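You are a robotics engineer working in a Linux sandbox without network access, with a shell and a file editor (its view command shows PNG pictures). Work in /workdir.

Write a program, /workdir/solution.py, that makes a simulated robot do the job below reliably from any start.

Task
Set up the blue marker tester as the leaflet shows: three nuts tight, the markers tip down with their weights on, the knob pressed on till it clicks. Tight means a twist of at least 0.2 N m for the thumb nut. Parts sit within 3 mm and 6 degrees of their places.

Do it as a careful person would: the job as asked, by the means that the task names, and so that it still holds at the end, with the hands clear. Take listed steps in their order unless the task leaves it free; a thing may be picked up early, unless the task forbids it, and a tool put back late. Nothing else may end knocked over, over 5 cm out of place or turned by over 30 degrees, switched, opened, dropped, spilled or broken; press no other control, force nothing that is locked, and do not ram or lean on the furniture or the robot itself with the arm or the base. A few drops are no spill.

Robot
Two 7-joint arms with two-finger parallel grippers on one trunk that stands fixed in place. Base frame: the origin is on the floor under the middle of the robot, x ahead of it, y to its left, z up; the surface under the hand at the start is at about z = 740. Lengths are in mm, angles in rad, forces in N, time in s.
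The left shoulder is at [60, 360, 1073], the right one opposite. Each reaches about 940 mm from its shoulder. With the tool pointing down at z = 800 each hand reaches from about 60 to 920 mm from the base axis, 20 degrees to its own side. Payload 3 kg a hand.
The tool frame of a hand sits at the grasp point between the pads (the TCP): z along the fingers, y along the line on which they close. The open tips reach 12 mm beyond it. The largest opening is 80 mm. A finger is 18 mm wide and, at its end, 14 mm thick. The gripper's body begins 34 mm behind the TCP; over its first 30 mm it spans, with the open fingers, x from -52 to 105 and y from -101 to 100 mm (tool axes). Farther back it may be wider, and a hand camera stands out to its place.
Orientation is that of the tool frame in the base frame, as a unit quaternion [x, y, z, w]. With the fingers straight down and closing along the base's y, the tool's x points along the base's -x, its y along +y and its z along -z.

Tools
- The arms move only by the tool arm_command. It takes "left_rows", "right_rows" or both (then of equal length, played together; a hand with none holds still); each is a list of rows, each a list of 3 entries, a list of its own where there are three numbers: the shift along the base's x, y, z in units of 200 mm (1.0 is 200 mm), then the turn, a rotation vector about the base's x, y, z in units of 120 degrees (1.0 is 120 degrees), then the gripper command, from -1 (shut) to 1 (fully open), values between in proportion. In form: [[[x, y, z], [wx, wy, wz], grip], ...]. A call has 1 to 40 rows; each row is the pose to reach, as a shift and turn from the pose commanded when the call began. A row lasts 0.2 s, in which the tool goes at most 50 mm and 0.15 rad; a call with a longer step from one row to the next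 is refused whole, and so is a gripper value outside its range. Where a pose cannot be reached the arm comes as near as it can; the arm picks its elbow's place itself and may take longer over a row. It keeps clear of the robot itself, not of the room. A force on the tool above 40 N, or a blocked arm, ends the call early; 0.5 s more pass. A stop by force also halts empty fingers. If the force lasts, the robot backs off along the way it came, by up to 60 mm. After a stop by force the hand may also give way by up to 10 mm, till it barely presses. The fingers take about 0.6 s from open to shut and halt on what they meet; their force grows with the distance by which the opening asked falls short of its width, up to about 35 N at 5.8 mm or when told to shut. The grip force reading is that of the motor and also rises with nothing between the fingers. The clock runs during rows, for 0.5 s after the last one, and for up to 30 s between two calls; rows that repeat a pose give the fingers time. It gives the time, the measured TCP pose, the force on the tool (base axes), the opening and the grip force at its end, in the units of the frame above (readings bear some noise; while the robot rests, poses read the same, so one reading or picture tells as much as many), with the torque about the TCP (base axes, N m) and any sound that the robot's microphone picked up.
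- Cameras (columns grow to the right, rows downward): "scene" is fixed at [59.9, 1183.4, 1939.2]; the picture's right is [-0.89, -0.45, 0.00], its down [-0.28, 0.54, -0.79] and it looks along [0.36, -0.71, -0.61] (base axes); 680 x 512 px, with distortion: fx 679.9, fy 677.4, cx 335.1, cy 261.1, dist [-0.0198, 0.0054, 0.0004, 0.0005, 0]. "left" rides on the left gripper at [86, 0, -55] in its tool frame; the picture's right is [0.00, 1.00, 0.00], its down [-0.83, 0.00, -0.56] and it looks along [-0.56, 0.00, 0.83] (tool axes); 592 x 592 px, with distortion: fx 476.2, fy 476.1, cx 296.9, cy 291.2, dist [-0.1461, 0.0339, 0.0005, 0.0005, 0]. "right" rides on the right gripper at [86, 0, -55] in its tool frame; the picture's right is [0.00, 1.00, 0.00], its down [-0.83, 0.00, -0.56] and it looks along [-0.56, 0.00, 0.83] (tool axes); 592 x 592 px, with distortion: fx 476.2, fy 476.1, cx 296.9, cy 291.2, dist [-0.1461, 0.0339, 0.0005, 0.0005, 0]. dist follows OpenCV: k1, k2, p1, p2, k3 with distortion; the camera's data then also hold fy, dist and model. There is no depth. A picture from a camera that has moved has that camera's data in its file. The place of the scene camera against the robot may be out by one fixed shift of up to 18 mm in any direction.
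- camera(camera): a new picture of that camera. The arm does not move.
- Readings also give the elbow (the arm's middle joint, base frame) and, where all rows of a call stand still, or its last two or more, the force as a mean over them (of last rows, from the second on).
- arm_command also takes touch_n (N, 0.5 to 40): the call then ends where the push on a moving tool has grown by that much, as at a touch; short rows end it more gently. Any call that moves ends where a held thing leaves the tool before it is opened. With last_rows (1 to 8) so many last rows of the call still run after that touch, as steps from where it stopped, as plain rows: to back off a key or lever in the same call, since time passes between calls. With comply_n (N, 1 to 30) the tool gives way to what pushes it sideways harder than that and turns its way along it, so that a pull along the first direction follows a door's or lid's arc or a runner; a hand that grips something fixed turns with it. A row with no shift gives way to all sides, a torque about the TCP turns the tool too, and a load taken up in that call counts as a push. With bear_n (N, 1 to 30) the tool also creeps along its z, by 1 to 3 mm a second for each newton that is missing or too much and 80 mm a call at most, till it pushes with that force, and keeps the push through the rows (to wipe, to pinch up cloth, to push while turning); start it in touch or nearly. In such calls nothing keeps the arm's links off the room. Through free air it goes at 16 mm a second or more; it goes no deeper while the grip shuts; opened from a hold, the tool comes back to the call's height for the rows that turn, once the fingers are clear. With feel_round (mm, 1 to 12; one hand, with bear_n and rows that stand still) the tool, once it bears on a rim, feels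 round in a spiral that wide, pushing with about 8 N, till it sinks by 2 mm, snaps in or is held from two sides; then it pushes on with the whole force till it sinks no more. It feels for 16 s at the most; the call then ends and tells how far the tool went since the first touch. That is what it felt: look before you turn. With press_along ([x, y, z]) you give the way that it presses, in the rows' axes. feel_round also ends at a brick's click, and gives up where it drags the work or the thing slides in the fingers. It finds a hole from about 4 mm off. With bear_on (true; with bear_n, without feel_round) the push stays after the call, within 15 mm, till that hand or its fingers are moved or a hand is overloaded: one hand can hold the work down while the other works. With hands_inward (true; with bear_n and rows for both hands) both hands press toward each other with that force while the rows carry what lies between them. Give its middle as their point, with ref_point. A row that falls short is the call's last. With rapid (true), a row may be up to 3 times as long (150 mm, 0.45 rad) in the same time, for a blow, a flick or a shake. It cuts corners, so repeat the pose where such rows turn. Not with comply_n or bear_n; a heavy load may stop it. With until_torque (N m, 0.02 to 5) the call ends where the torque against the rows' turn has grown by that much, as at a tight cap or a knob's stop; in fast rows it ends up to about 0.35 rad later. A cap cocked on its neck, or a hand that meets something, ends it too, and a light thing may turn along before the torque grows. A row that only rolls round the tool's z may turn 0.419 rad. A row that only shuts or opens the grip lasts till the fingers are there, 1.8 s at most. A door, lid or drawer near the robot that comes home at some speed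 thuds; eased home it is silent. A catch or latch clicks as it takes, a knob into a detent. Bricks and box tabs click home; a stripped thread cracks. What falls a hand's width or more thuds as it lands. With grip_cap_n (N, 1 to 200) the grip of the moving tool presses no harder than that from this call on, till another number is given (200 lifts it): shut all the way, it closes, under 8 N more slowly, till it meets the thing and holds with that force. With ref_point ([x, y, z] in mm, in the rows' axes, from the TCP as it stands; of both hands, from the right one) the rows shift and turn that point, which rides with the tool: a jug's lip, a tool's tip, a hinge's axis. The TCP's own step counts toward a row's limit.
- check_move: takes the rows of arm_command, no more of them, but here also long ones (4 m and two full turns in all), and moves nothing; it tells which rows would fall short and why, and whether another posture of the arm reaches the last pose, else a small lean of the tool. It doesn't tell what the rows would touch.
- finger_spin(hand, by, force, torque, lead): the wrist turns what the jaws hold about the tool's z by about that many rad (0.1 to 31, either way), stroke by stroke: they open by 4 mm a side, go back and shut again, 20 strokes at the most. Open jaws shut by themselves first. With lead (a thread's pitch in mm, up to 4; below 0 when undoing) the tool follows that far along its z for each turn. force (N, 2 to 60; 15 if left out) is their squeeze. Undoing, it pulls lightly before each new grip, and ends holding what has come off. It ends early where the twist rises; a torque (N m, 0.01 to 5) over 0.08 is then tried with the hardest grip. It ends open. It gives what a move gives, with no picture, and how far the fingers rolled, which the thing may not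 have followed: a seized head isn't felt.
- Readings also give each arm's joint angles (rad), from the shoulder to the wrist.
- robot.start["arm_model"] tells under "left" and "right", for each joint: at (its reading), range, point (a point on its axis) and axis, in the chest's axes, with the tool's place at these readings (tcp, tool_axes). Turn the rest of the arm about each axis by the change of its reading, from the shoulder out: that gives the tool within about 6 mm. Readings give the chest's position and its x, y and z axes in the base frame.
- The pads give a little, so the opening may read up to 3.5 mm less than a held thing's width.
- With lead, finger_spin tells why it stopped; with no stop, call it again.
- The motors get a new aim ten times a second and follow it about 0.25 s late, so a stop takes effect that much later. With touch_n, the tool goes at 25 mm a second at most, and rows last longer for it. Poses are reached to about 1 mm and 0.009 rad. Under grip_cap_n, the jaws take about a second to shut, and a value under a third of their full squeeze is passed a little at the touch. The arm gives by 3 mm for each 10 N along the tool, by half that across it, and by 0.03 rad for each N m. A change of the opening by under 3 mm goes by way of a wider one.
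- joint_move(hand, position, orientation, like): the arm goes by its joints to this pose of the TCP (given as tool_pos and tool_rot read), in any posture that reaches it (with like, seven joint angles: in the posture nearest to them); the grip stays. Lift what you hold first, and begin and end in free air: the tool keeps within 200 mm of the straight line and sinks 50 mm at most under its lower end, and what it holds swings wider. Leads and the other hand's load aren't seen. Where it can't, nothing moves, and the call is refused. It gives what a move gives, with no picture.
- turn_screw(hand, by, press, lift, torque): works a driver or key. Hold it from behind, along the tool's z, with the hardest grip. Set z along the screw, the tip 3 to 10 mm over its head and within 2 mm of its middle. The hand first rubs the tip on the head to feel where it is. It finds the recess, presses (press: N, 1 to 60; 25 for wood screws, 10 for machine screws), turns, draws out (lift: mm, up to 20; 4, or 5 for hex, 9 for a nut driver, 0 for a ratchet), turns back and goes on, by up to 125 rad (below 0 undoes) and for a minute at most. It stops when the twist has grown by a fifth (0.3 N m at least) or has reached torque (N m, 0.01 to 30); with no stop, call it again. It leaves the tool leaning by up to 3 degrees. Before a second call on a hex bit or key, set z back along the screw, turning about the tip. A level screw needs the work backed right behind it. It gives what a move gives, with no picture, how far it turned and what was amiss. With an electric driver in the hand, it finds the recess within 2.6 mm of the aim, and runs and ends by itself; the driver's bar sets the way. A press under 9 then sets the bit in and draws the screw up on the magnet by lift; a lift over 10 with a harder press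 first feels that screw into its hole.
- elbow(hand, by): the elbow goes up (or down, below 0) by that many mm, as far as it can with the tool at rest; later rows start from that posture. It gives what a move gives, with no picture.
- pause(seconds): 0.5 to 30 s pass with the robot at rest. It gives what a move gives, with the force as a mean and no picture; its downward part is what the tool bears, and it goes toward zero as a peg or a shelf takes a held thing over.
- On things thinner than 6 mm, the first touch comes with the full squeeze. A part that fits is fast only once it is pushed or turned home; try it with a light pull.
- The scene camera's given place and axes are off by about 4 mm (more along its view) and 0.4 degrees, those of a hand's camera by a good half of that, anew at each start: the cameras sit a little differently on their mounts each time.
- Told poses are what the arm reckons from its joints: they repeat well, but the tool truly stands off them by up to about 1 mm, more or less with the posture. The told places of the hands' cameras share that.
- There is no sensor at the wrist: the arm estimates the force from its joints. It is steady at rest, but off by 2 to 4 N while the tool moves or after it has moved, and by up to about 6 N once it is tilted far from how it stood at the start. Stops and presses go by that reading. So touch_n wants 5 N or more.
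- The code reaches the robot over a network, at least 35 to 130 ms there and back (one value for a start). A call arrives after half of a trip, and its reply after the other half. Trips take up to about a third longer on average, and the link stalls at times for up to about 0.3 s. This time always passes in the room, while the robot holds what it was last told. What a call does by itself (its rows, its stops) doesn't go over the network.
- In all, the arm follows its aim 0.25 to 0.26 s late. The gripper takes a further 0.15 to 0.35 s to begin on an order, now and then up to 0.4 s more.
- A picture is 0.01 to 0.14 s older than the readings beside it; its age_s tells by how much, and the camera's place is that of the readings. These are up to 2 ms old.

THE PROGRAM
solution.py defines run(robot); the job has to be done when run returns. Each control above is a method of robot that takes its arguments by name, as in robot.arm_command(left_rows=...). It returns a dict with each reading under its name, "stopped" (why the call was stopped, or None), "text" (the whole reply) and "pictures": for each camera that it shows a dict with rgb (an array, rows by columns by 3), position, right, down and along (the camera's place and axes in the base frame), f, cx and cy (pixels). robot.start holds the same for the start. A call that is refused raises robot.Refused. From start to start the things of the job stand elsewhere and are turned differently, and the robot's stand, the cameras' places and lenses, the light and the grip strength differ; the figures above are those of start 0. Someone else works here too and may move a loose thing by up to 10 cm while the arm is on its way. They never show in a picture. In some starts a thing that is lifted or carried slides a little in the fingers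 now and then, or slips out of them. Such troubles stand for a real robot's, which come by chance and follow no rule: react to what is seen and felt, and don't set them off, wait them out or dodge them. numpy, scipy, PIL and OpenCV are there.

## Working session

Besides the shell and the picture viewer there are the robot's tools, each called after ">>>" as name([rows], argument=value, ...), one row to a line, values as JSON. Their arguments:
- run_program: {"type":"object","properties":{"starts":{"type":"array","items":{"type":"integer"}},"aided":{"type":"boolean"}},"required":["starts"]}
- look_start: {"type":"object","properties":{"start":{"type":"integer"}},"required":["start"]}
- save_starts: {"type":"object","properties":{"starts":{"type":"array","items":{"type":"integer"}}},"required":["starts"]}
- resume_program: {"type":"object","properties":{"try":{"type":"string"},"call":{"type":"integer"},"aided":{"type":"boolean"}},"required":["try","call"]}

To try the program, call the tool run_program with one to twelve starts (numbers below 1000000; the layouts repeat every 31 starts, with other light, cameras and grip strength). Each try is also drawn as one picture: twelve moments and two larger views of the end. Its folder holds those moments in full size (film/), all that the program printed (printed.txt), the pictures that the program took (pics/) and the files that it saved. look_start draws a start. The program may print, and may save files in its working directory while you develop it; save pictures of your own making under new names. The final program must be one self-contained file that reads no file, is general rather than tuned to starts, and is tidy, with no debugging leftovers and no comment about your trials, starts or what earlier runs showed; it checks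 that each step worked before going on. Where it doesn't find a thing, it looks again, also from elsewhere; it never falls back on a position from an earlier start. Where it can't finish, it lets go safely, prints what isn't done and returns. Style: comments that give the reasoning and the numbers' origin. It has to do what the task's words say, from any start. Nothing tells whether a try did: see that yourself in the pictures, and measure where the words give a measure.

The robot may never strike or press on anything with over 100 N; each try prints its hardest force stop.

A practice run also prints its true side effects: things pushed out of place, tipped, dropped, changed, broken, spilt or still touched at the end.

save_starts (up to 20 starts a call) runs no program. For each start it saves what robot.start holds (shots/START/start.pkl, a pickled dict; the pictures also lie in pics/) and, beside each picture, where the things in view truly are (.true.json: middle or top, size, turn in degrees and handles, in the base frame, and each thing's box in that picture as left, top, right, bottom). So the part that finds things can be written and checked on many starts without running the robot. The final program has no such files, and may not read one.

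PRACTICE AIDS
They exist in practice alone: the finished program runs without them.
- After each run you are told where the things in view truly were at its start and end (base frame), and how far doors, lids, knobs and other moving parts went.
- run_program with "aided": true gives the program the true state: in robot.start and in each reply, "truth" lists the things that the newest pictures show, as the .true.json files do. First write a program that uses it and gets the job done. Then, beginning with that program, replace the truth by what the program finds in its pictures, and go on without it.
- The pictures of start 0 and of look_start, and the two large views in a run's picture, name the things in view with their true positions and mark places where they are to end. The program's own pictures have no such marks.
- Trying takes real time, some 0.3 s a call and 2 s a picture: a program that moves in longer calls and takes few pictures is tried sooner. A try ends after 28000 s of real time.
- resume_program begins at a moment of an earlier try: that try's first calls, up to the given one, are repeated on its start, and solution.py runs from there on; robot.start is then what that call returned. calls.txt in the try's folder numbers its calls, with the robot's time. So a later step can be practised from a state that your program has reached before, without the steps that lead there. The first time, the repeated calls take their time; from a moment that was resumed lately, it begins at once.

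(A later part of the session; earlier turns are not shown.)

View /workdir/v/a.png

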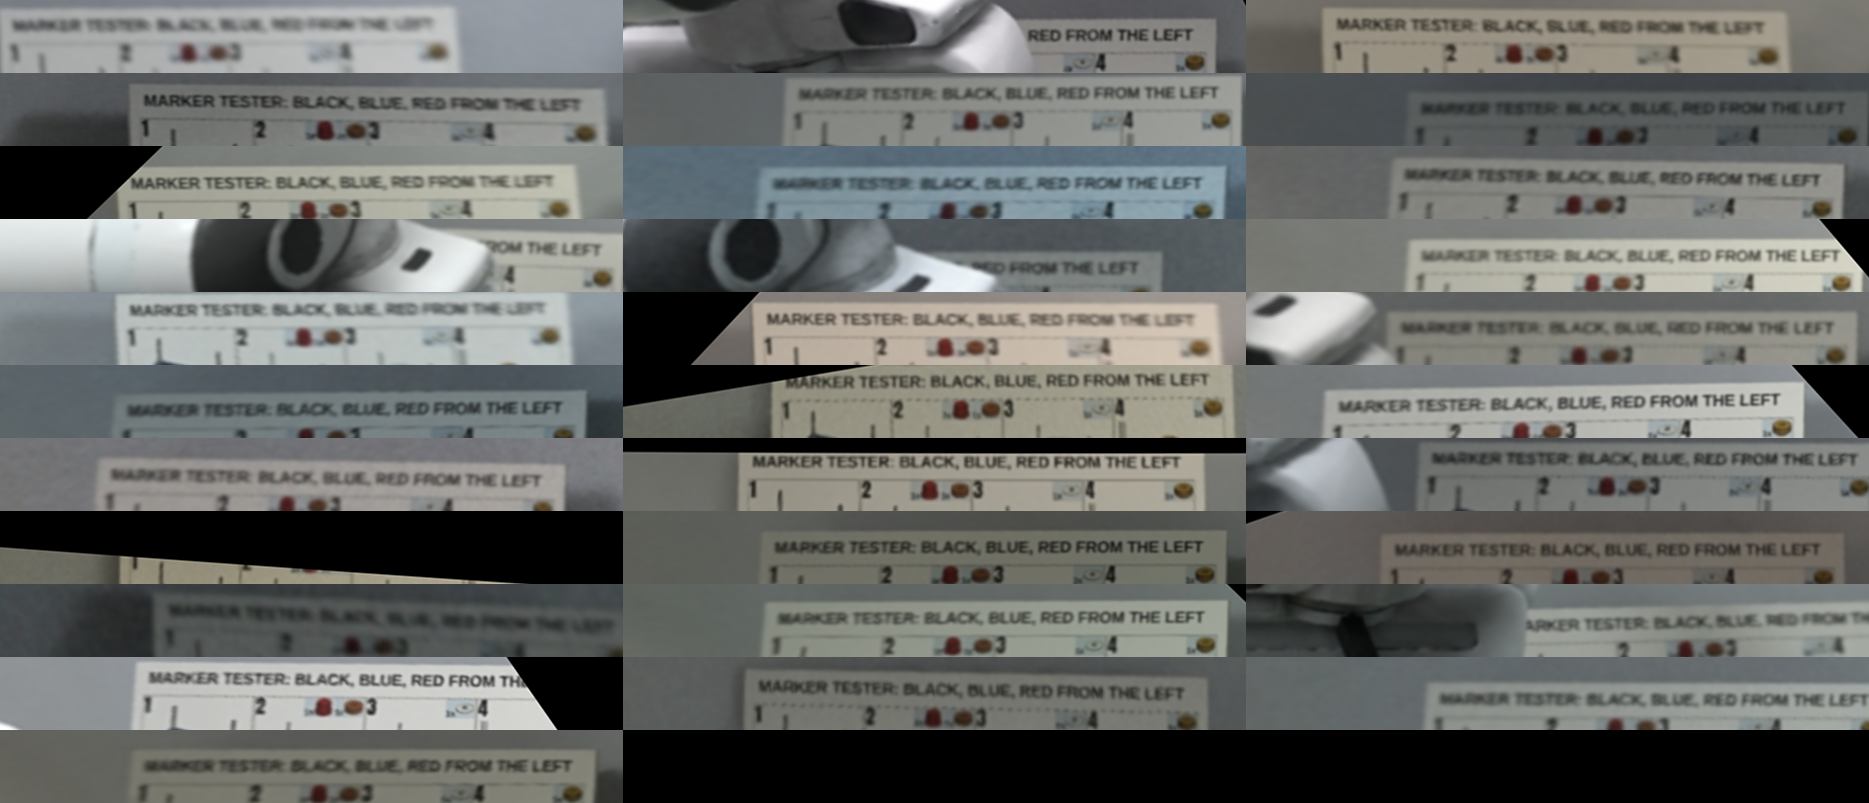

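```bash
cd /workdir; ls; wc -l src/*.py dev.py dv.py lib1.py collect.py
```

```text
collect.py
dev.py
dv.py
lib0.py
lib1.py
mounts0.pkl
pics
runs
shots
solution.py
src
start0
tab.py
v
  159 src/s1_shapes.py
   95 src/s2_vision.py
   25 dev.py
   56 dv.py
   50 lib1.py
   66 collect.py
  451 total
```

```bash
cd /workdir; cat src/s1_shapes.py src/s2_vision.py
```

```text
import itertools

import cv2
import numpy as np
from scipy.spatial.transform import Rotation

UP = np.array([0.0, 0.0, 1.0])


def unit(v):
    v = np.asarray(v, float)
    return v / np.maximum(np.linalg.norm(v, axis=-1, keepdims=True), 1e-9)


def turn(vector):
    return Rotation.from_rotvec(vector).as_matrix()


def turn_vector(matrix):
    return Rotation.from_matrix(matrix).as_rotvec()


def about_z(degrees):
    return turn(UP * np.radians(degrees))


def swing_vector(start, end):
    """The shortest turn that takes the direction start to the direction end."""
    axis = np.cross(start, end)
    size = np.linalg.norm(axis)
    if size < 1e-9:
        return np.zeros(3) if np.dot(start, end) > 0 else np.array([np.pi, 0, 0])
    return axis / size * np.arctan2(size, np.dot(start, end))


def swing(start, end):
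    return turn(swing_vector(start, end))


def degrees_between(a, b):
    return np.degrees(np.arccos(np.clip(np.dot(a, b), -1, 1)))


class Pose:
    """A place p and axes R. Poses chain with @, and a pose called on points carries them along."""

    def __init__(self, p=(0, 0, 0), R=np.eye(3)):
        self.p, self.R = np.array(p, float), np.array(R, float)

    def __matmul__(self, other):
        return Pose(self(other.p), self.R @ other.R)

    def __call__(self, points):
        return np.asarray(points, float) @ self.R.T + self.p

    def inverse(self):
        return Pose(-self.p @ self.R, self.R.T)

    def shifted(self, by):
        return Pose(self.p + by, self.R)

    def at_height(self, z):
        return Pose([self.p[0], self.p[1], z], self.R)

    @property
    def axis(self):
        return self.R[:, 2]

    @property
    def tilt(self):
        return degrees_between(self.axis, UP)

    @property
    def yaw(self):
        return np.degrees(np.arctan2(self.R[1, 0], self.R[0, 0]))


# ---------------------------------------------------------------- shapes

class Lathe:
    """A turned body, given by its outline: (radius, height) from the bottom, outward, up and back in."""

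    def __init__(self, outline, at=(0, 0, 0), cut=False):
        self.outline, self.at, self.cut = np.array(outline, float), np.array(at, float), cut
        self.low, self.radius = self.outline[:, 1].min(), self.outline[:, 0].max()
        cells = np.round((self.outline - [0, self.low]) * 10).astype(np.int32) + [0, 4]
        self.section = np.zeros((cells[:, 1].max() + 5, cells[:, 0].max() + 5), np.uint8)
        cv2.fillPoly(self.section, [cells], 1)
        # A skin of 0.2 mm counts as air, so that a body doesn't hide the edges that lie on it.
        self.section = (cv2.dilate if cut else cv2.erode)(self.section, np.ones((5, 5), np.uint8)) > 0

    def holds(self, points):
        q = points - self.at
        row = np.clip((q[..., 2] - self.low) * 10 + 4.5, 0, self.section.shape[0] - 1).astype(int)
        col = np.minimum(np.hypot(q[..., 0], q[..., 1]) * 10 + 0.5, self.section.shape[1] - 1).astype(int)
        return self.section[row, col]

    def edges(self, eye, step):
        """Points and directions of the rims, and of the lines along which the eye grazes the sides."""
        eye = eye - self.at
        found = []
        for r, h in self.outline[self.outline[:, 0] > 0]:
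            a = np.linspace(0, 2 * np.pi, max(8, int(2 * np.pi * r / step)), endpoint=False)
            c, s, zero = np.cos(a), np.sin(a), 0 * a
            found.append(np.stack([r * c, r * s, zero + h, -s, c, zero], 1))
        for (r0, h0), (r1, h1) in zip(self.outline, self.outline[1:]):
            if h1 - h0 < 2.5 or self.cut:
                continue
            cosine = (r0 + (r1 - r0) / (h1 - h0) * (eye[2] - h0)) / max(np.hypot(*eye[:2]), 1e-6)
            for side in (1, -1) if abs(cosine) < 1 else ():
                a = np.arctan2(eye[1], eye[0]) + side * np.arccos(cosine)
                found.append(line([r0 * np.cos(a), r0 * np.sin(a), h0], [r1 * np.cos(a), r1 * np.sin(a), h1], step))
        return np.concatenate(found) + np.r_[self.at, 0, 0, 0]


class Box:
    cut = False

    def __init__(self, low, high):
        self.low, self.high = np.array(low, float), np.array(high, float)

    def holds(self, points):
        return np.all((points > self.low + 0.2) & (points < self.high - 0.2), axis=-1)

    def edges(self, eye, step):
        corners = np.array(list(itertools.product(*zip(self.low, self.high))))
        return np.concatenate([line(a, b, step) for a, b in itertools.combinations(corners, 2)
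                               if np.count_nonzero(a != b) == 1])


def line(start, end, step):
    start, end = np.array(start, float), np.array(end, float)
    count = max(1, round(np.linalg.norm(end - start) / step))
    points = start + np.outer((np.arange(count) + 0.5) / count, end - start)
    return np.c_[points, np.tile(unit(end - start), (count, 1))]


class Shape:
    """Bodies that make up one thing. step is the spacing of the points along its edges."""
    SIGHT = np.array([0.7, 1.5, 3, 5, 8, 12, 17, 23, 30, 40, 55])

    def __init__(self, *bodies, step=2.0):
        self.bodies, self.step = bodies, step

    def holds(self, points):
        inside = np.zeros(points.shape[:-1], bool)
        for body in self.bodies:
            inside = inside & ~body.holds(points) if body.cut else inside | body.holds(points)
        return inside

    def hides(self, points, eye):
        return self.holds(points[:, None] + unit(eye - points)[:, None] * self.SIGHT[:, None]).any(1)

    def edges(self, pose, eye, coarse=1):
        """The edges that the eye sees, as points and directions in the base frame."""
        eye = pose.inverse()(eye)
        found = np.concatenate([body.edges(eye, self.step * coarse) for body in self.bodies])
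        found = found[~self.hides(found[:, :3], eye)]
        return pose(found[:, :3]), found[:, 3:] @ pose.R.T


# ---------------------------------------------------------------- pictures

class View:
    """A picture with its camera (x right, y down, z along the view)."""
    WAYS = 8

    def __init__(self, picture, camera, blind=None):
        self.camera, self.eye = camera, camera.p
        self.focal = np.array([picture['f'], picture.get('fy', picture['f'])])
        self.middle = np.array([picture['cx'], picture['cy']])
        self.lens = np.array(picture.get('dist', np.zeros(5)), float)
        self.rgb = cv2.GaussianBlur(picture['rgb'].astype(np.float32), (0, 0), 0.7)
        self.usable = np.zeros(self.rgb.shape[:2], bool)
        self.usable[4:-4, 4:-4] = True
        self._ridges = None

    def project(self, points):
        q = (np.asarray(points, float) - self.eye) @ self.camera.R
        xy = np.clip(q[..., :2] / np.maximum(q[..., 2:], 1.0), -1.5, 1.5)
        x, y = xy[..., 0], xy[..., 1]
        k1, k2, p1, p2, k3 = self.lens
        r2 = x * x + y * y
        radial = 1 + r2 * (k1 + r2 * (k2 + r2 * k3))
        return np.stack([x * radial + 2 * p1 * x * y + p2 * (r2 + 2 * x * x),
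                         y * radial + 2 * p2 * x * y + p1 * (r2 + 2 * y * y)], -1) * self.focal + self.middle

    def pixel(self, image, uv):
        """The image's values at the nearest pixels; the border stands for all that lies outside."""
        col = np.clip(uv[..., 0] + 0.5, 0, image.shape[1] - 1).astype(int)
        row = np.clip(uv[..., 1] + 0.5, 0, image.shape[0] - 1).astype(int)
        return image[row, col]

    def outline(self, shape, pose, coarse=1):
        """The shape's edge points that this picture can show, their pixels, and the normals there."""
        points, ways = shape.edges(pose, self.eye, coarse)
        uv = self.project(points)
        way = unit(self.project(points + 0.1 * ways) - uv)
        shown = self.pixel(self.usable, uv)
        return points[shown], uv[shown], way[shown][:, ::-1] * [1, -1]

    def nearest_edges(self, uv, normals, reach):
        """How far along each normal the best edge lies (pixels), and how clear it is (0 to 1)."""
        offsets = np.arange(-np.ceil(reach) - 1.5, np.ceil(reach) + 1.6, 0.5)
        at = (uv[:, None] + normals[:, None] * offsets[:, None]).astype(np.float32)
        along = (normals[:, None, ::-1] * [1, -1]).astype(np.float32)
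        strips = [cv2.remap(self.rgb, at + k * along, None, cv2.INTER_LINEAR) for k in (-1, 0, 1)]
        profile = sum(strips) / 3
        level = profile.mean((1, 2))[:, None] + DARK
        slope = np.linalg.norm(profile[:, 2:] - profile[:, :-2], axis=2) / level
        crosswise = np.linalg.norm(strips[2] - strips[0], axis=2)[:, 2:-2] / 2 / level
        before, peak, after = slope[:, :-2], slope[:, 1:-1], slope[:, 2:]
        place = offsets[2:-2] + 0.25 * (after - before) / np.maximum(2 * peak - before - after, 1e-6)
        clear = np.maximum(peak - 1.5 * crosswise, 0) * ((peak >= before) & (peak > after))
        clear = clear ** 2 / (clear ** 2 + FAINT ** 2)
        best = np.argmax(clear * (peak + 0.3) * np.exp(-(offsets[2:-2] / reach) ** 2), axis=1)
        rows = np.arange(len(uv))
        return np.clip(place[rows, best], -reach - 1, reach + 1), clear[rows, best]


DARK = 15.0    # grey levels added under a contrast, so that the grain of dark places isn't taken for edges
FAINT = 0.035  # a step of this share of the brightness per pixel counts as half an edge


def motion(view, points, uv, normals, centre):
    """How far the points' pixels move along their normals for small shifts of, and turns about, the centre."""
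    shift = np.stack([((view.project(points + 0.01 * e) - uv) * normals).sum(1) * 100 for e in np.eye(3)], 1)
    return np.c_[shift, np.cross(points - centre, shift)]


def fit(shape, pose, views, doubt, reaches=(4, 3, 2, 1.5, 1.5)):
    """Moves the shape till its edges lie on those of the pictures. doubt: how far each of the three shifts
    (mm) and turns (degrees) may be off at the outset. Gives the pose and the share of the edges found."""
    weight = 1 / (np.r_[doubt[:3], np.radians(doubt[3:])] + 1e-6) ** 2
    moved, score = np.zeros(6), 0.0
    for reach in reaches:
        rows = []
        for view in views:
            points, uv, normals = view.outline(shape, pose)
            if len(points) >= 8:
                rows.append(np.c_[motion(view, points, uv, normals, pose.p), *view.nearest_edges(uv, normals, reach)])
        if not rows:
            return pose, 0.0
        rows = np.concatenate(rows)
        slope, gap, clear = rows[:, :6], rows[:, 6], rows[:, 7]
        step = np.zeros(6)
        for _ in range(4):
            agree = clear / (1 + ((gap - slope @ step) / (0.5 * reach)) ** 2) ** 2
            step = np.linalg.solve(slope.T @ (slope * agree[:, None]) + np.diag(weight),
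                                   slope.T @ (gap * agree) - weight * moved)
        moved += step
        pose = Pose(pose.p + step[:3], turn(step[3:]) @ pose.R)
        score = np.mean(clear * np.exp(-(gap - slope @ step) ** 2))
    return pose, score
```

```bash
cd /workdir; cat dev.py dv.py lib1.py collect.py; cat /tmp/ba2.py
```

```text
import glob,pickle,time,sys
from dv import *
SRC=''.join(open(f).read() for f in sorted(glob.glob('/workdir/src/s*.py')))
exec(compile(SRC,'SRC','exec'))
np.set_printoptions(precision=2,suppress=True,linewidth=200)
def told(p): 
    U,_,V=np.linalg.svd(np.array([p['right'],p['down'],p['along']]).T); return Pose(p['position'],U@V)
def toolpose(d): return Pose(d['state'][d['hand']+'_tool_pos'],Rot.from_quat(d['state'][d['hand']+'_tool_rot']).as_matrix())
def overlay(view,items,centre=None,half=100,zoom=3,gamma=0.75,size=None):
    im=view.rgb
    if centre is None: c=np.array([296,296]); half=296
    else: c=np.clip(view.project(centre),-200,800).round().astype(int)
    if size: zoom=size/(2*half)
    M=np.array([[zoom,0,(half-c[0]+.5)*zoom-.5],[0,zoom,(half-c[1]+.5)*zoom-.5]],float); n=int(round(2*half*zoom))
    o=cv2.warpAffine(im,M,(n,n),flags=cv2.INTER_CUBIC); o=(255*(o/max(np.percentile(o,99.5),60)).clip(0,1)**gamma).astype(np.uint8).copy()
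    for k,(shape,pose) in enumerate(items):
        _,uv,_=view.outline(shape,pose)
        for q in uv@M[:,:2].T+M[:,2]: cv2.circle(o,(int(q[0]*16),int(q[1]*16)),16,[(255,0,255),(255,255,0),(0,255,255)][k%3],-1,cv2.LINE_AA,4)
    return o
_a=np.arctan2(0.5613,0.8277); MOUNT0=Pose([86,0,-55],np.array([[0,1,0],[-np.cos(_a),0,-np.sin(_a)],[-np.sin(_a),0,np.cos(_a)]]).T)
def tpose(t):
    return Pose(t['centre'],about_z(t['yaw']))
MOUNTS={k:Pose(*v) for k,v in pickle.load(open('/workdir/mounts0.pkl','rb')).items()}
def tview(d,n):
    v=View(d['pic'],toolpose(d)@MOUNTS[n,d['hand']]); return v
import numpy as np, cv2, pickle, glob, json
from PIL import Image
def proj(p,X):
    X=np.asarray(X,float); d=X-np.array(p['position'])
    z=d@np.array(p['along']); x=d@np.array(p['right'])/z; y=d@np.array(p['down'])/z
    k1,k2,p1,p2,k3=p['dist']; r2=x*x+y*y; f=1+k1*r2+k2*r2*r2+k3*r2**3
    xd=x*f+2*p1*x*y+p2*(r2+2*x*x); yd=y*f+p1*(r2+2*y*y)+2*p2*x*y
    return np.stack([p['f']*xd+p['cx'],p['fy']*yd+p['cy']],-1)
def ortho(p,z,x0,x1,y0,y1,s=1.0):
    xs=np.arange(x1,x0,-s); ys=np.arange(y1,y0,-s)
    X=np.stack(np.broadcast_arrays(xs[:,None],ys[None,:],z),-1)
    uv=proj(p,X).astype(np.float32)
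    d=X-np.array(p['position']); c=(d@np.array(p['along']))/np.linalg.norm(d,axis=-1)
    uv[c<0.7]=-10
    return cv2.remap(p['rgb'],uv[...,0],uv[...,1],cv2.INTER_LINEAR),uv
def grid(ims,n,path,scale=1):
    h=max(i.shape[0] for i in ims); w=max(i.shape[1] for i in ims)
    G=np.zeros(((len(ims)+n-1)//n*h,n*w,3),np.uint8)
    for k,i in enumerate(ims): G[k//n*h:k//n*h+i.shape[0],k%n*w:k%n*w+i.shape[1]]=i
    if scale!=1: G=cv2.resize(G,None,fx=scale,fy=scale,interpolation=cv2.INTER_CUBIC if scale>1 else cv2.INTER_AREA)
    Image.fromarray(G).save(path)
def loadpic(path):
    p=json.load(open(path.replace('.png','.json'))); p['rgb']=np.array(Image.open(path).convert('RGB'))
    for k in ('position','right','down','along','dist'): p[k]=np.array(p[k],float)
    return p
from scipy.spatial.transform import Rotation as Rot
def rect(p,o,u,v,ur,vr,s=0.25,gr=10,gain=1.0):
    us=np.arange(ur[0],ur[1],s); vs=np.arange(vr[0],vr[1],s)
    X=np.array(o,float)+us[None,:,None]*np.array(u,float)+vs[:,None,None]*np.array(v,float)
    uv=proj(p,X).astype(np.float32)
    im=cv2.remap(p['rgb'],uv[...,0],uv[...,1],cv2.INTER_CUBIC)
    im=np.clip(im*gain,0,255).astype(np.uint8)
    if gr:
        for a in np.arange(np.ceil(ur[0]/gr)*gr,ur[1],gr):
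            c=int(round((a-ur[0])/s)); im[::4,min(c,im.shape[1]-1)]=(255,255,0); cv2.putText(im,f'{a:.0f}',(c+1,10),0,0.35,(255,255,255))
        for a in np.arange(np.ceil(vr[0]/gr)*gr,vr[1],gr):
            c=int(round((a-vr[0])/s)); im[min(c,im.shape[0]-1),::4]=(255,255,0); cv2.putText(im,f'{a:.0f}',(0,c-1),0,0.35,(255,255,255))
    return im
def ray(p,uv):
    K=np.array([[p['f'],0,p['cx']],[0,p['fy'],p['cy']],[0,0,1]])
    n=cv2.undistortPointsIter(np.array([[uv]],float),K,np.array(p['dist'],float),None,None,(3,30,1e-9))[0,0]
    d=n[0]*np.array(p['right'])+n[1]*np.array(p['down'])+np.array(p['along']); return d/np.linalg.norm(d)
def tri(obs):
    A=np.zeros((3,3));b=np.zeros(3)
    for p,uv in obs:
        d=ray(p,uv);M=np.eye(3)-np.outer(d,d);A+=M;b+=M@np.array(p['position'])
    return np.linalg.solve(A,b)
def dataset(n):
    D=pickle.load(open(glob.glob(f'/workdir/runs/01[234]_start{n}/data.pkl')[0],'rb'))
    th={}
    for d in D:
        for t in d['truth'] or []: th[(t['name'],)+tuple(t['centre'])]=t
    th=list(th.values())
    pil=min((t['centre'] for t in th if t['name']=='pillar'),key=lambda c:c[1])
    T=np.array([round((pil[0]-20)/50)*50,round((pil[1]-210-10)/50)*50+10,780.])
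    return D,th,T
import numpy as np, time, pickle
from scipy.spatial.transform import Rotation as Rot
DOWN = np.array([[-1.,0,0],[0,1,0],[0,0,-1]])
def Rz(a): return Rot.from_euler('z',a,degrees=True).as_matrix()
def Ry(a): return Rot.from_euler('y',a,degrees=True).as_matrix()
def Rx(a): return Rot.from_euler('x',a,degrees=True).as_matrix()
CAM_P=np.array([86.,0,-55])
def ori(yaw=0,pitch=0): return Rz(yaw)@Ry(-pitch)@DOWN
def lookat(target,dist,pitch,yaw=0):
    R=ori(yaw,pitch); al=R@np.array([-0.5613,0,0.8277])
    return np.array(target,float)-al*dist-R@CAM_P,R
def campose(c,pitch,yaw=0):
    R=ori(yaw,pitch); return np.array(c,float)-R@CAM_P,R
SHOTS=[]
class Arm:
    def __init__(s,robot,h):
        s.r=robot; s.h=h; s.last=robot.start; s.p,s.R=s.pose(); s.w=s.last[h+'_grip_width']; s.n=0
        if s.w<78 and s.last[h+'_finger_force']>3: s.w=0
    def pose(s):
        return np.array(s.last[s.h+'_tool_pos'],float), Rot.from_quat(s.last[s.h+'_tool_rot']).as_matrix()
    def say(s,tag):
        r=s.last;h=s.h
        extra=[l for l in r['text'].split('\n') if not l.startswith(('left_','right_','chest','time','right joints','left joints','truth','stopped in','stops so'))]
        print(f"{tag}: t{r['time']} p{r[h+'_tool_pos']} F{r[h+'_contact_force']} T{r[h+'_torque']} w{r[h+'_grip_width']} g{r[h+'_finger_force']} stop={(r['stopped'] or '')[:100]} {extra or ''}")
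    def move(s,p=None,R=None,w=None,step=45,rstep=0.14,hold=0,tag=None,**k):
        if p is None: p=s.p
        if R is None: R=s.R
        if w is not None: s.w=w
        d=np.array(p,float)-s.p; rv=Rot.from_matrix(R@s.R.T).as_rotvec()
        n=int(max(1,np.ceil(np.linalg.norm(d)/step),np.ceil(np.linalg.norm(rv)/rstep)))
        rows=[[list(map(float,d*i/n/200)),list(map(float,rv*i/n/np.radians(120))),s.w/40-1] for i in range(1,n+1)]
        rows+=[rows[-1]]*hold
        s.last=s.r.arm_command(**{s.h+'_rows':rows},**k)
        s.p,s.R=np.array(p,float),R
        if s.last['stopped'] or 'bear_n' in k or 'out of reach' in s.last['text']:
            s.p,s.R=s.pose(); tag=tag or 'STOP'
        if tag: s.say(tag)
        return s.last
    def up(s,dz,**k): return s.move(s.p+[0,0,dz],**k)
    def z(s,z,**k): return s.move([s.p[0],s.p[1],z],**k)
    def snap(s,tag):
        r=s.r.camera(camera=s.h)
        SHOTS.append(dict(tag=tag,hand=s.h,pic=r['pictures'][s.h],truth=r.get('truth'),state={k:v for k,v in s.last.items() if k not in('pictures','truth')}))
        pickle.dump(SHOTS,open('shots.pkl','wb'))
        return r
    def truth(s,name):
        print('   truth',[(t['name'],t['centre'],t['tilt'],t['yaw']) for t in SHOTS[-1]['truth'] if name in t['name']])
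    def pick(s,p,R,w0,tag,hi=920):
        s.z(max(hi,s.p[2])); s.move([p[0],p[1],hi],R,w=w0); s.z(p[2]+60); s.snap(tag+'_pre'); s.z(p[2],step=20,hold=1)
        s.move(w=0,tag=tag+' grip'); s.z(hi,step=30); s.snap(tag+'_held')
import numpy as np, pickle
from scipy.spatial.transform import Rotation as Rot
DOWN = np.diag([-1.,1,-1])
SIDE={'left':1,'right':-1}
SH={h:np.array([60.,360*s,1073]) for h,s in SIDE.items()}
def rv(v): return Rot.from_rotvec(v).as_matrix()
def ori(yaw=0,pitch=0): return rv([0,0,np.radians(yaw)])@rv([0,-np.radians(pitch),0])@DOWN
CAM_P=np.array([86.,0,-55]); AL=np.array([-0.5613,0,0.8277])
def az(h,p): return np.arctan2(p[1]-SH[h][1],p[0]-SH[h][0])
def split(h,p,R):
    z=R[:,2]; ax=np.cross([0,0,-1],z); s=np.linalg.norm(ax)
    lean=ax/max(s,1e-9)*np.arctan2(s,-z[2]); F=rv(-lean)@R@DOWN
    mid=az(h,p)-SIDE[h]*np.pi/4
    return lean,mid+(np.arctan2(F[1,0],F[0,0])-mid+np.pi)%(2*np.pi)-np.pi
def reach(h,p,R):
    q=p-207*R[:,2]; d=SH[h]-q; v=d-(d@R[:,2])*R[:,2]; v/=np.linalg.norm(v)
    return np.linalg.norm(q+88*v-SH[h])
def run(robot):
    st=robot.start; last=[st]
    cur={h:(np.array(st[h+'_tool_pos']),Rot.from_quat(st[h+'_tool_rot']).as_matrix()) for h in SIDE}
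    out=[]
    def go(tg):
        n=1;info={}
        for h,(p,R) in tg.items():
            l0,y0=split(h,*cur[h]); l1,y1=split(h,p,R); info[h]=(l0,y0,l1,y1)
            n=max(n,int(np.ceil(np.linalg.norm(p-cur[h][0])/46)),int(np.ceil((np.linalg.norm(l1-l0)+abs(y1-y0))/0.14)))
        paths={h:[(cur[h][0]+(tg[h][0]-cur[h][0])*t,rv(l0+(l1-l0)*t)@rv([0,0,y0+(y1-y0)*t])@DOWN) for t in list(np.arange(1,n+1)/n)+[1]] for h,(l0,y0,l1,y1) in info.items()}
        for i in range(0,n+1,40):
            k={h+'_rows':[[((p-cur[h][0])/200).tolist(),(Rot.from_matrix(R@cur[h][1].T).as_rotvec()/np.radians(120)).tolist(),1] for p,R in paths[h][i:i+40]] for h in paths}
            r=robot.arm_command(**k); last[0]=r
            for h in paths: cur[h]=paths[h][i:i+40][-1]
            if r['stopped'] or 'out of reach' in r['text']:
                print([l[:150] for l in r['text'].split('\n') if 'reach' in l or 'stopped' in l][:1])
                for h in paths: cur[h]=(np.array(r[h+'_tool_pos']),Rot.from_quat(r[h+'_tool_rot']).as_matrix())
                return
    def snap(h,tag):
        r=robot.camera(camera=h)
        out.append(dict(tag=tag,hand=h,pic=r['pictures'][h],truth=r.get('truth'),state={k:v for k,v in last[0].items() if k not in('pictures','truth')}))
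    def cam(h,c,yaw,pitch):
        R=ori(yaw,pitch); c=np.array(c,float)
        while reach(h,c-R@CAM_P,R)>705: c[0]-=5
        return c-R@CAM_P,R
    pil=min((t['centre'] for t in st['truth'] if t['name']=='pillar'),key=lambda c:c[1])
    T=np.array([pil[0]-20,pil[1]-210,1140.])
    for (lx,ly),(rx,ry),yaw,pitch in [((-270,400),(-270,20),0,-18),((-270,200),(-270,-200),0,-18),((-90,170),(-70,-220),0,-15),((-70,400),(-90,20),0,-15),((110,380),(110,20),180,-34),((110,170),(110,-190),180,-34)]:
        go({'left':cam('left',T+[lx,ly,0],yaw,pitch),'right':cam('right',T+[rx,ry,0],yaw,pitch)})
        snap('left','survey'); snap('right','survey')
    th={}
    for s in out+[dict(truth=st['truth'])]:
        for t in s['truth']: th[tuple(t['centre'])]=t
    parts=[t for t in th.values() if t['name'] in('thrust ring','thumb nut','guide bush','load weight','speed knob')]
    odd=[t for t in parts if t['tilt']>2 or t['foot_top_z'][0]>745 or t['centre'][0]>780]
    for h in ('left','right'):
        o='left' if h=='right' else 'right'
        go({o:(np.array([420,450.*SIDE[o],1100]),ori(0,0))})
        for yaw,pitch in ((180,-34),(0,-5)):
            for t in sorted(odd,key=lambda t:t['centre'][1]):
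                c=np.array(t['centre'])
                if (c[1]>0)!=(h=='left'): continue
                R=ori(yaw+np.degrees(az(h,c))*0.7,pitch)
                d=240
                while (c-d*(R@AL)-R@CAM_P)[2]<935: d+=5
                p=c-d*(R@AL)-R@CAM_P
                while reach(h,p,R)>705: p[0]-=5
                go({h:(p,R)}); snap(h,'close')
    pickle.dump(out,open('data.pkl','wb'))
import sys; sys.path.insert(0,'/workdir')
from dev import *
class Wire:
    cut=False
    def __init__(s,lines): s.lines=lines
    def holds(s,p): return np.zeros(p.shape[:-1],bool)
    def edges(s,eye,step): return np.concatenate([line(a,b,step) for a,b in s.lines])
def lines(q):
    L=[]
    for s in (1,-1):
        L+=[((9,s*40.5,q[0]),(9,s*48,q[0])),((9,s*q[1],-5.5),(9,s*q[1],7.5)),((9,s*q[2],-5),(9,s*q[2],7.5)),((-9,s*41,q[3]),(-9,s*47,q[3])),((-7,s*q[4],-6.5),(7,s*q[4],-6.5))]
    return L
FS=Shape(Wire(lines([8.26,49.07,53.88,-6.75,48.28])),step=1.0)
SH={'thumb nut':([(4.3,-7.5),(13.2,-7.5),(13.2,7.5),(4.5,7.5)],15),
'guide bush':([(8.6,-15),(11.5,-15),(11.5,1),(14,1),(14,14.6),(9,14.6)],30),
'thrust ring':([(4.5,-5),(14,-5),(14,5),(4.5,5)],10),
'load weight':([(9,-14),(13,-14),(13,13.4),(0,13.4)],28)}
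cams=[]; FP=[]; r3=[]
for n in range(0,31):
    D,th,T=dataset(n)
    for h in('left','right'):
        v=View([d for d in D if d['hand']==h][0]['pic'],MOUNT0)
        vs=[View(d['pic'],MOUNT0) for d in D if d['hand']==h][:3]
        v0=[View(d['pic'],MOUNTS[n,h]) for d in D if d['hand']==h][:1]
        p,s=fit(FS,Pose(),v0,[3,3,3,.02,.3,.3],(8,6,4,3,2,1.5))
        p=MOUNT0@MOUNTS[n,h].inverse()@p; p=Pose(p.p)
        p,s=fit(FS,p,vs,[3,3,3,.2,.02,.2],(4,3,2,1.5,1.5))
        X,uv,nn=v.outline(Shape(Wire(FS.bodies[0].lines[3::5]),step=1),p); g,c=v.nearest_edges(uv,nn,3); r3.append(np.median(g/motion(v,X,uv,nn,p.p)[:,2]))
        M=p.inverse()@MOUNT0; FP.append([*p.p,*np.degrees(turn_vector(p.R)),s])
        obs=[]
        for i,d in enumerate(D):
            if d['hand']!=h: continue
            cam=toolpose(d)@M; v=View(d['pic'],cam); v.usable[400:,:150]=0; v.usable[400:,440:]=0
            for k,t in enumerate(th):
                if t['name'] in SH and t['tilt']<1:
                    o,H=SH[t['name']]; c=np.array(t['centre']); c[2]=round(t['foot_top_z'][0]/10)*10+H/2
                    if not v.pixel(v.usable,v.project(c)): continue
                    q,s=fit(Shape(Lathe(o)),Pose(c),[v],[5,5,0,0,0,0],(7,5,3,2,1.5))
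                    if s>0.45: obs.append((k,c,q.p,toolpose(d),cam))
        cams.append((n,h,M,obs))
FP=np.array(FP); print('finger mean',FP.mean(0),'std',FP.std(0),'min score',FP[:,6].min(),'r3',np.median(r3))
def system(c):
    n,h,M,obs=c; ks=sorted({o[0] for o in obs}); A=[];b=[]
    for k,c,q,tool,cam in obs:
        u=tool.R.T@unit(q-cam.p); X=tool.inverse()(c)
        for e in np.linalg.svd(u[None])[2][1:]:
            row=np.zeros(6+2*len(ks)); row[:3]=e; row[3:6]=np.cross(X,e)/300; row[6+2*ks.index(k):8+2*ks.index(k)]=-(tool.R@e)[:2]; A.append(row); b.append(e@(X-M.p))
    return np.array(A),np.array(b)
SY=[system(c) for c in cams]; W=[np.ones(len(b)) for A,b in SY]; off=np.zeros(3)
for it in range(12):
    H=np.zeros((3,3)); g=np.zeros(3); X=[]; R=[]
    for j,(A,b) in enumerate(SY):
        B=A[:,3:]; w=W[j]; K=np.linalg.inv(B.T@(B*w[:,None])+np.diag([.2]*3+[3]*(B.shape[1]-3)))
        x=K@(B.T@((b-A[:,:3]@off)*w)); r=b-A[:,:3]@off-B@x; W[j]=1/(1+(r/0.7)**2); X.append(x[:3]); R+=list(r)
        C=A[:,:3].T@(B*w[:,None]); H+=A[:,:3].T@(A[:,:3]*w[:,None])-C@K@C.T; g+=A[:,:3].T@(r*w)
    off+=np.linalg.solve(H,g)
print('offset',off,np.sqrt(np.diag(np.linalg.inv(H)))*.5,'res',np.percentile(np.abs(R),[50,75,90]),'rot',np.degrees(np.mean(X,0)/300),np.degrees(np.std(X,0)/300))
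out={}
for (n,h,M,obs),x in zip(cams,X):
    m=Pose(off,turn(x/300))@M; out[n,h]=(m.p,m.R)
print(np.mean([v[0] for v in out.values()],0),np.std([v[0] for v in out.values()],0))
pickle.dump(out,open('mounts0.pkl','wb'))
```

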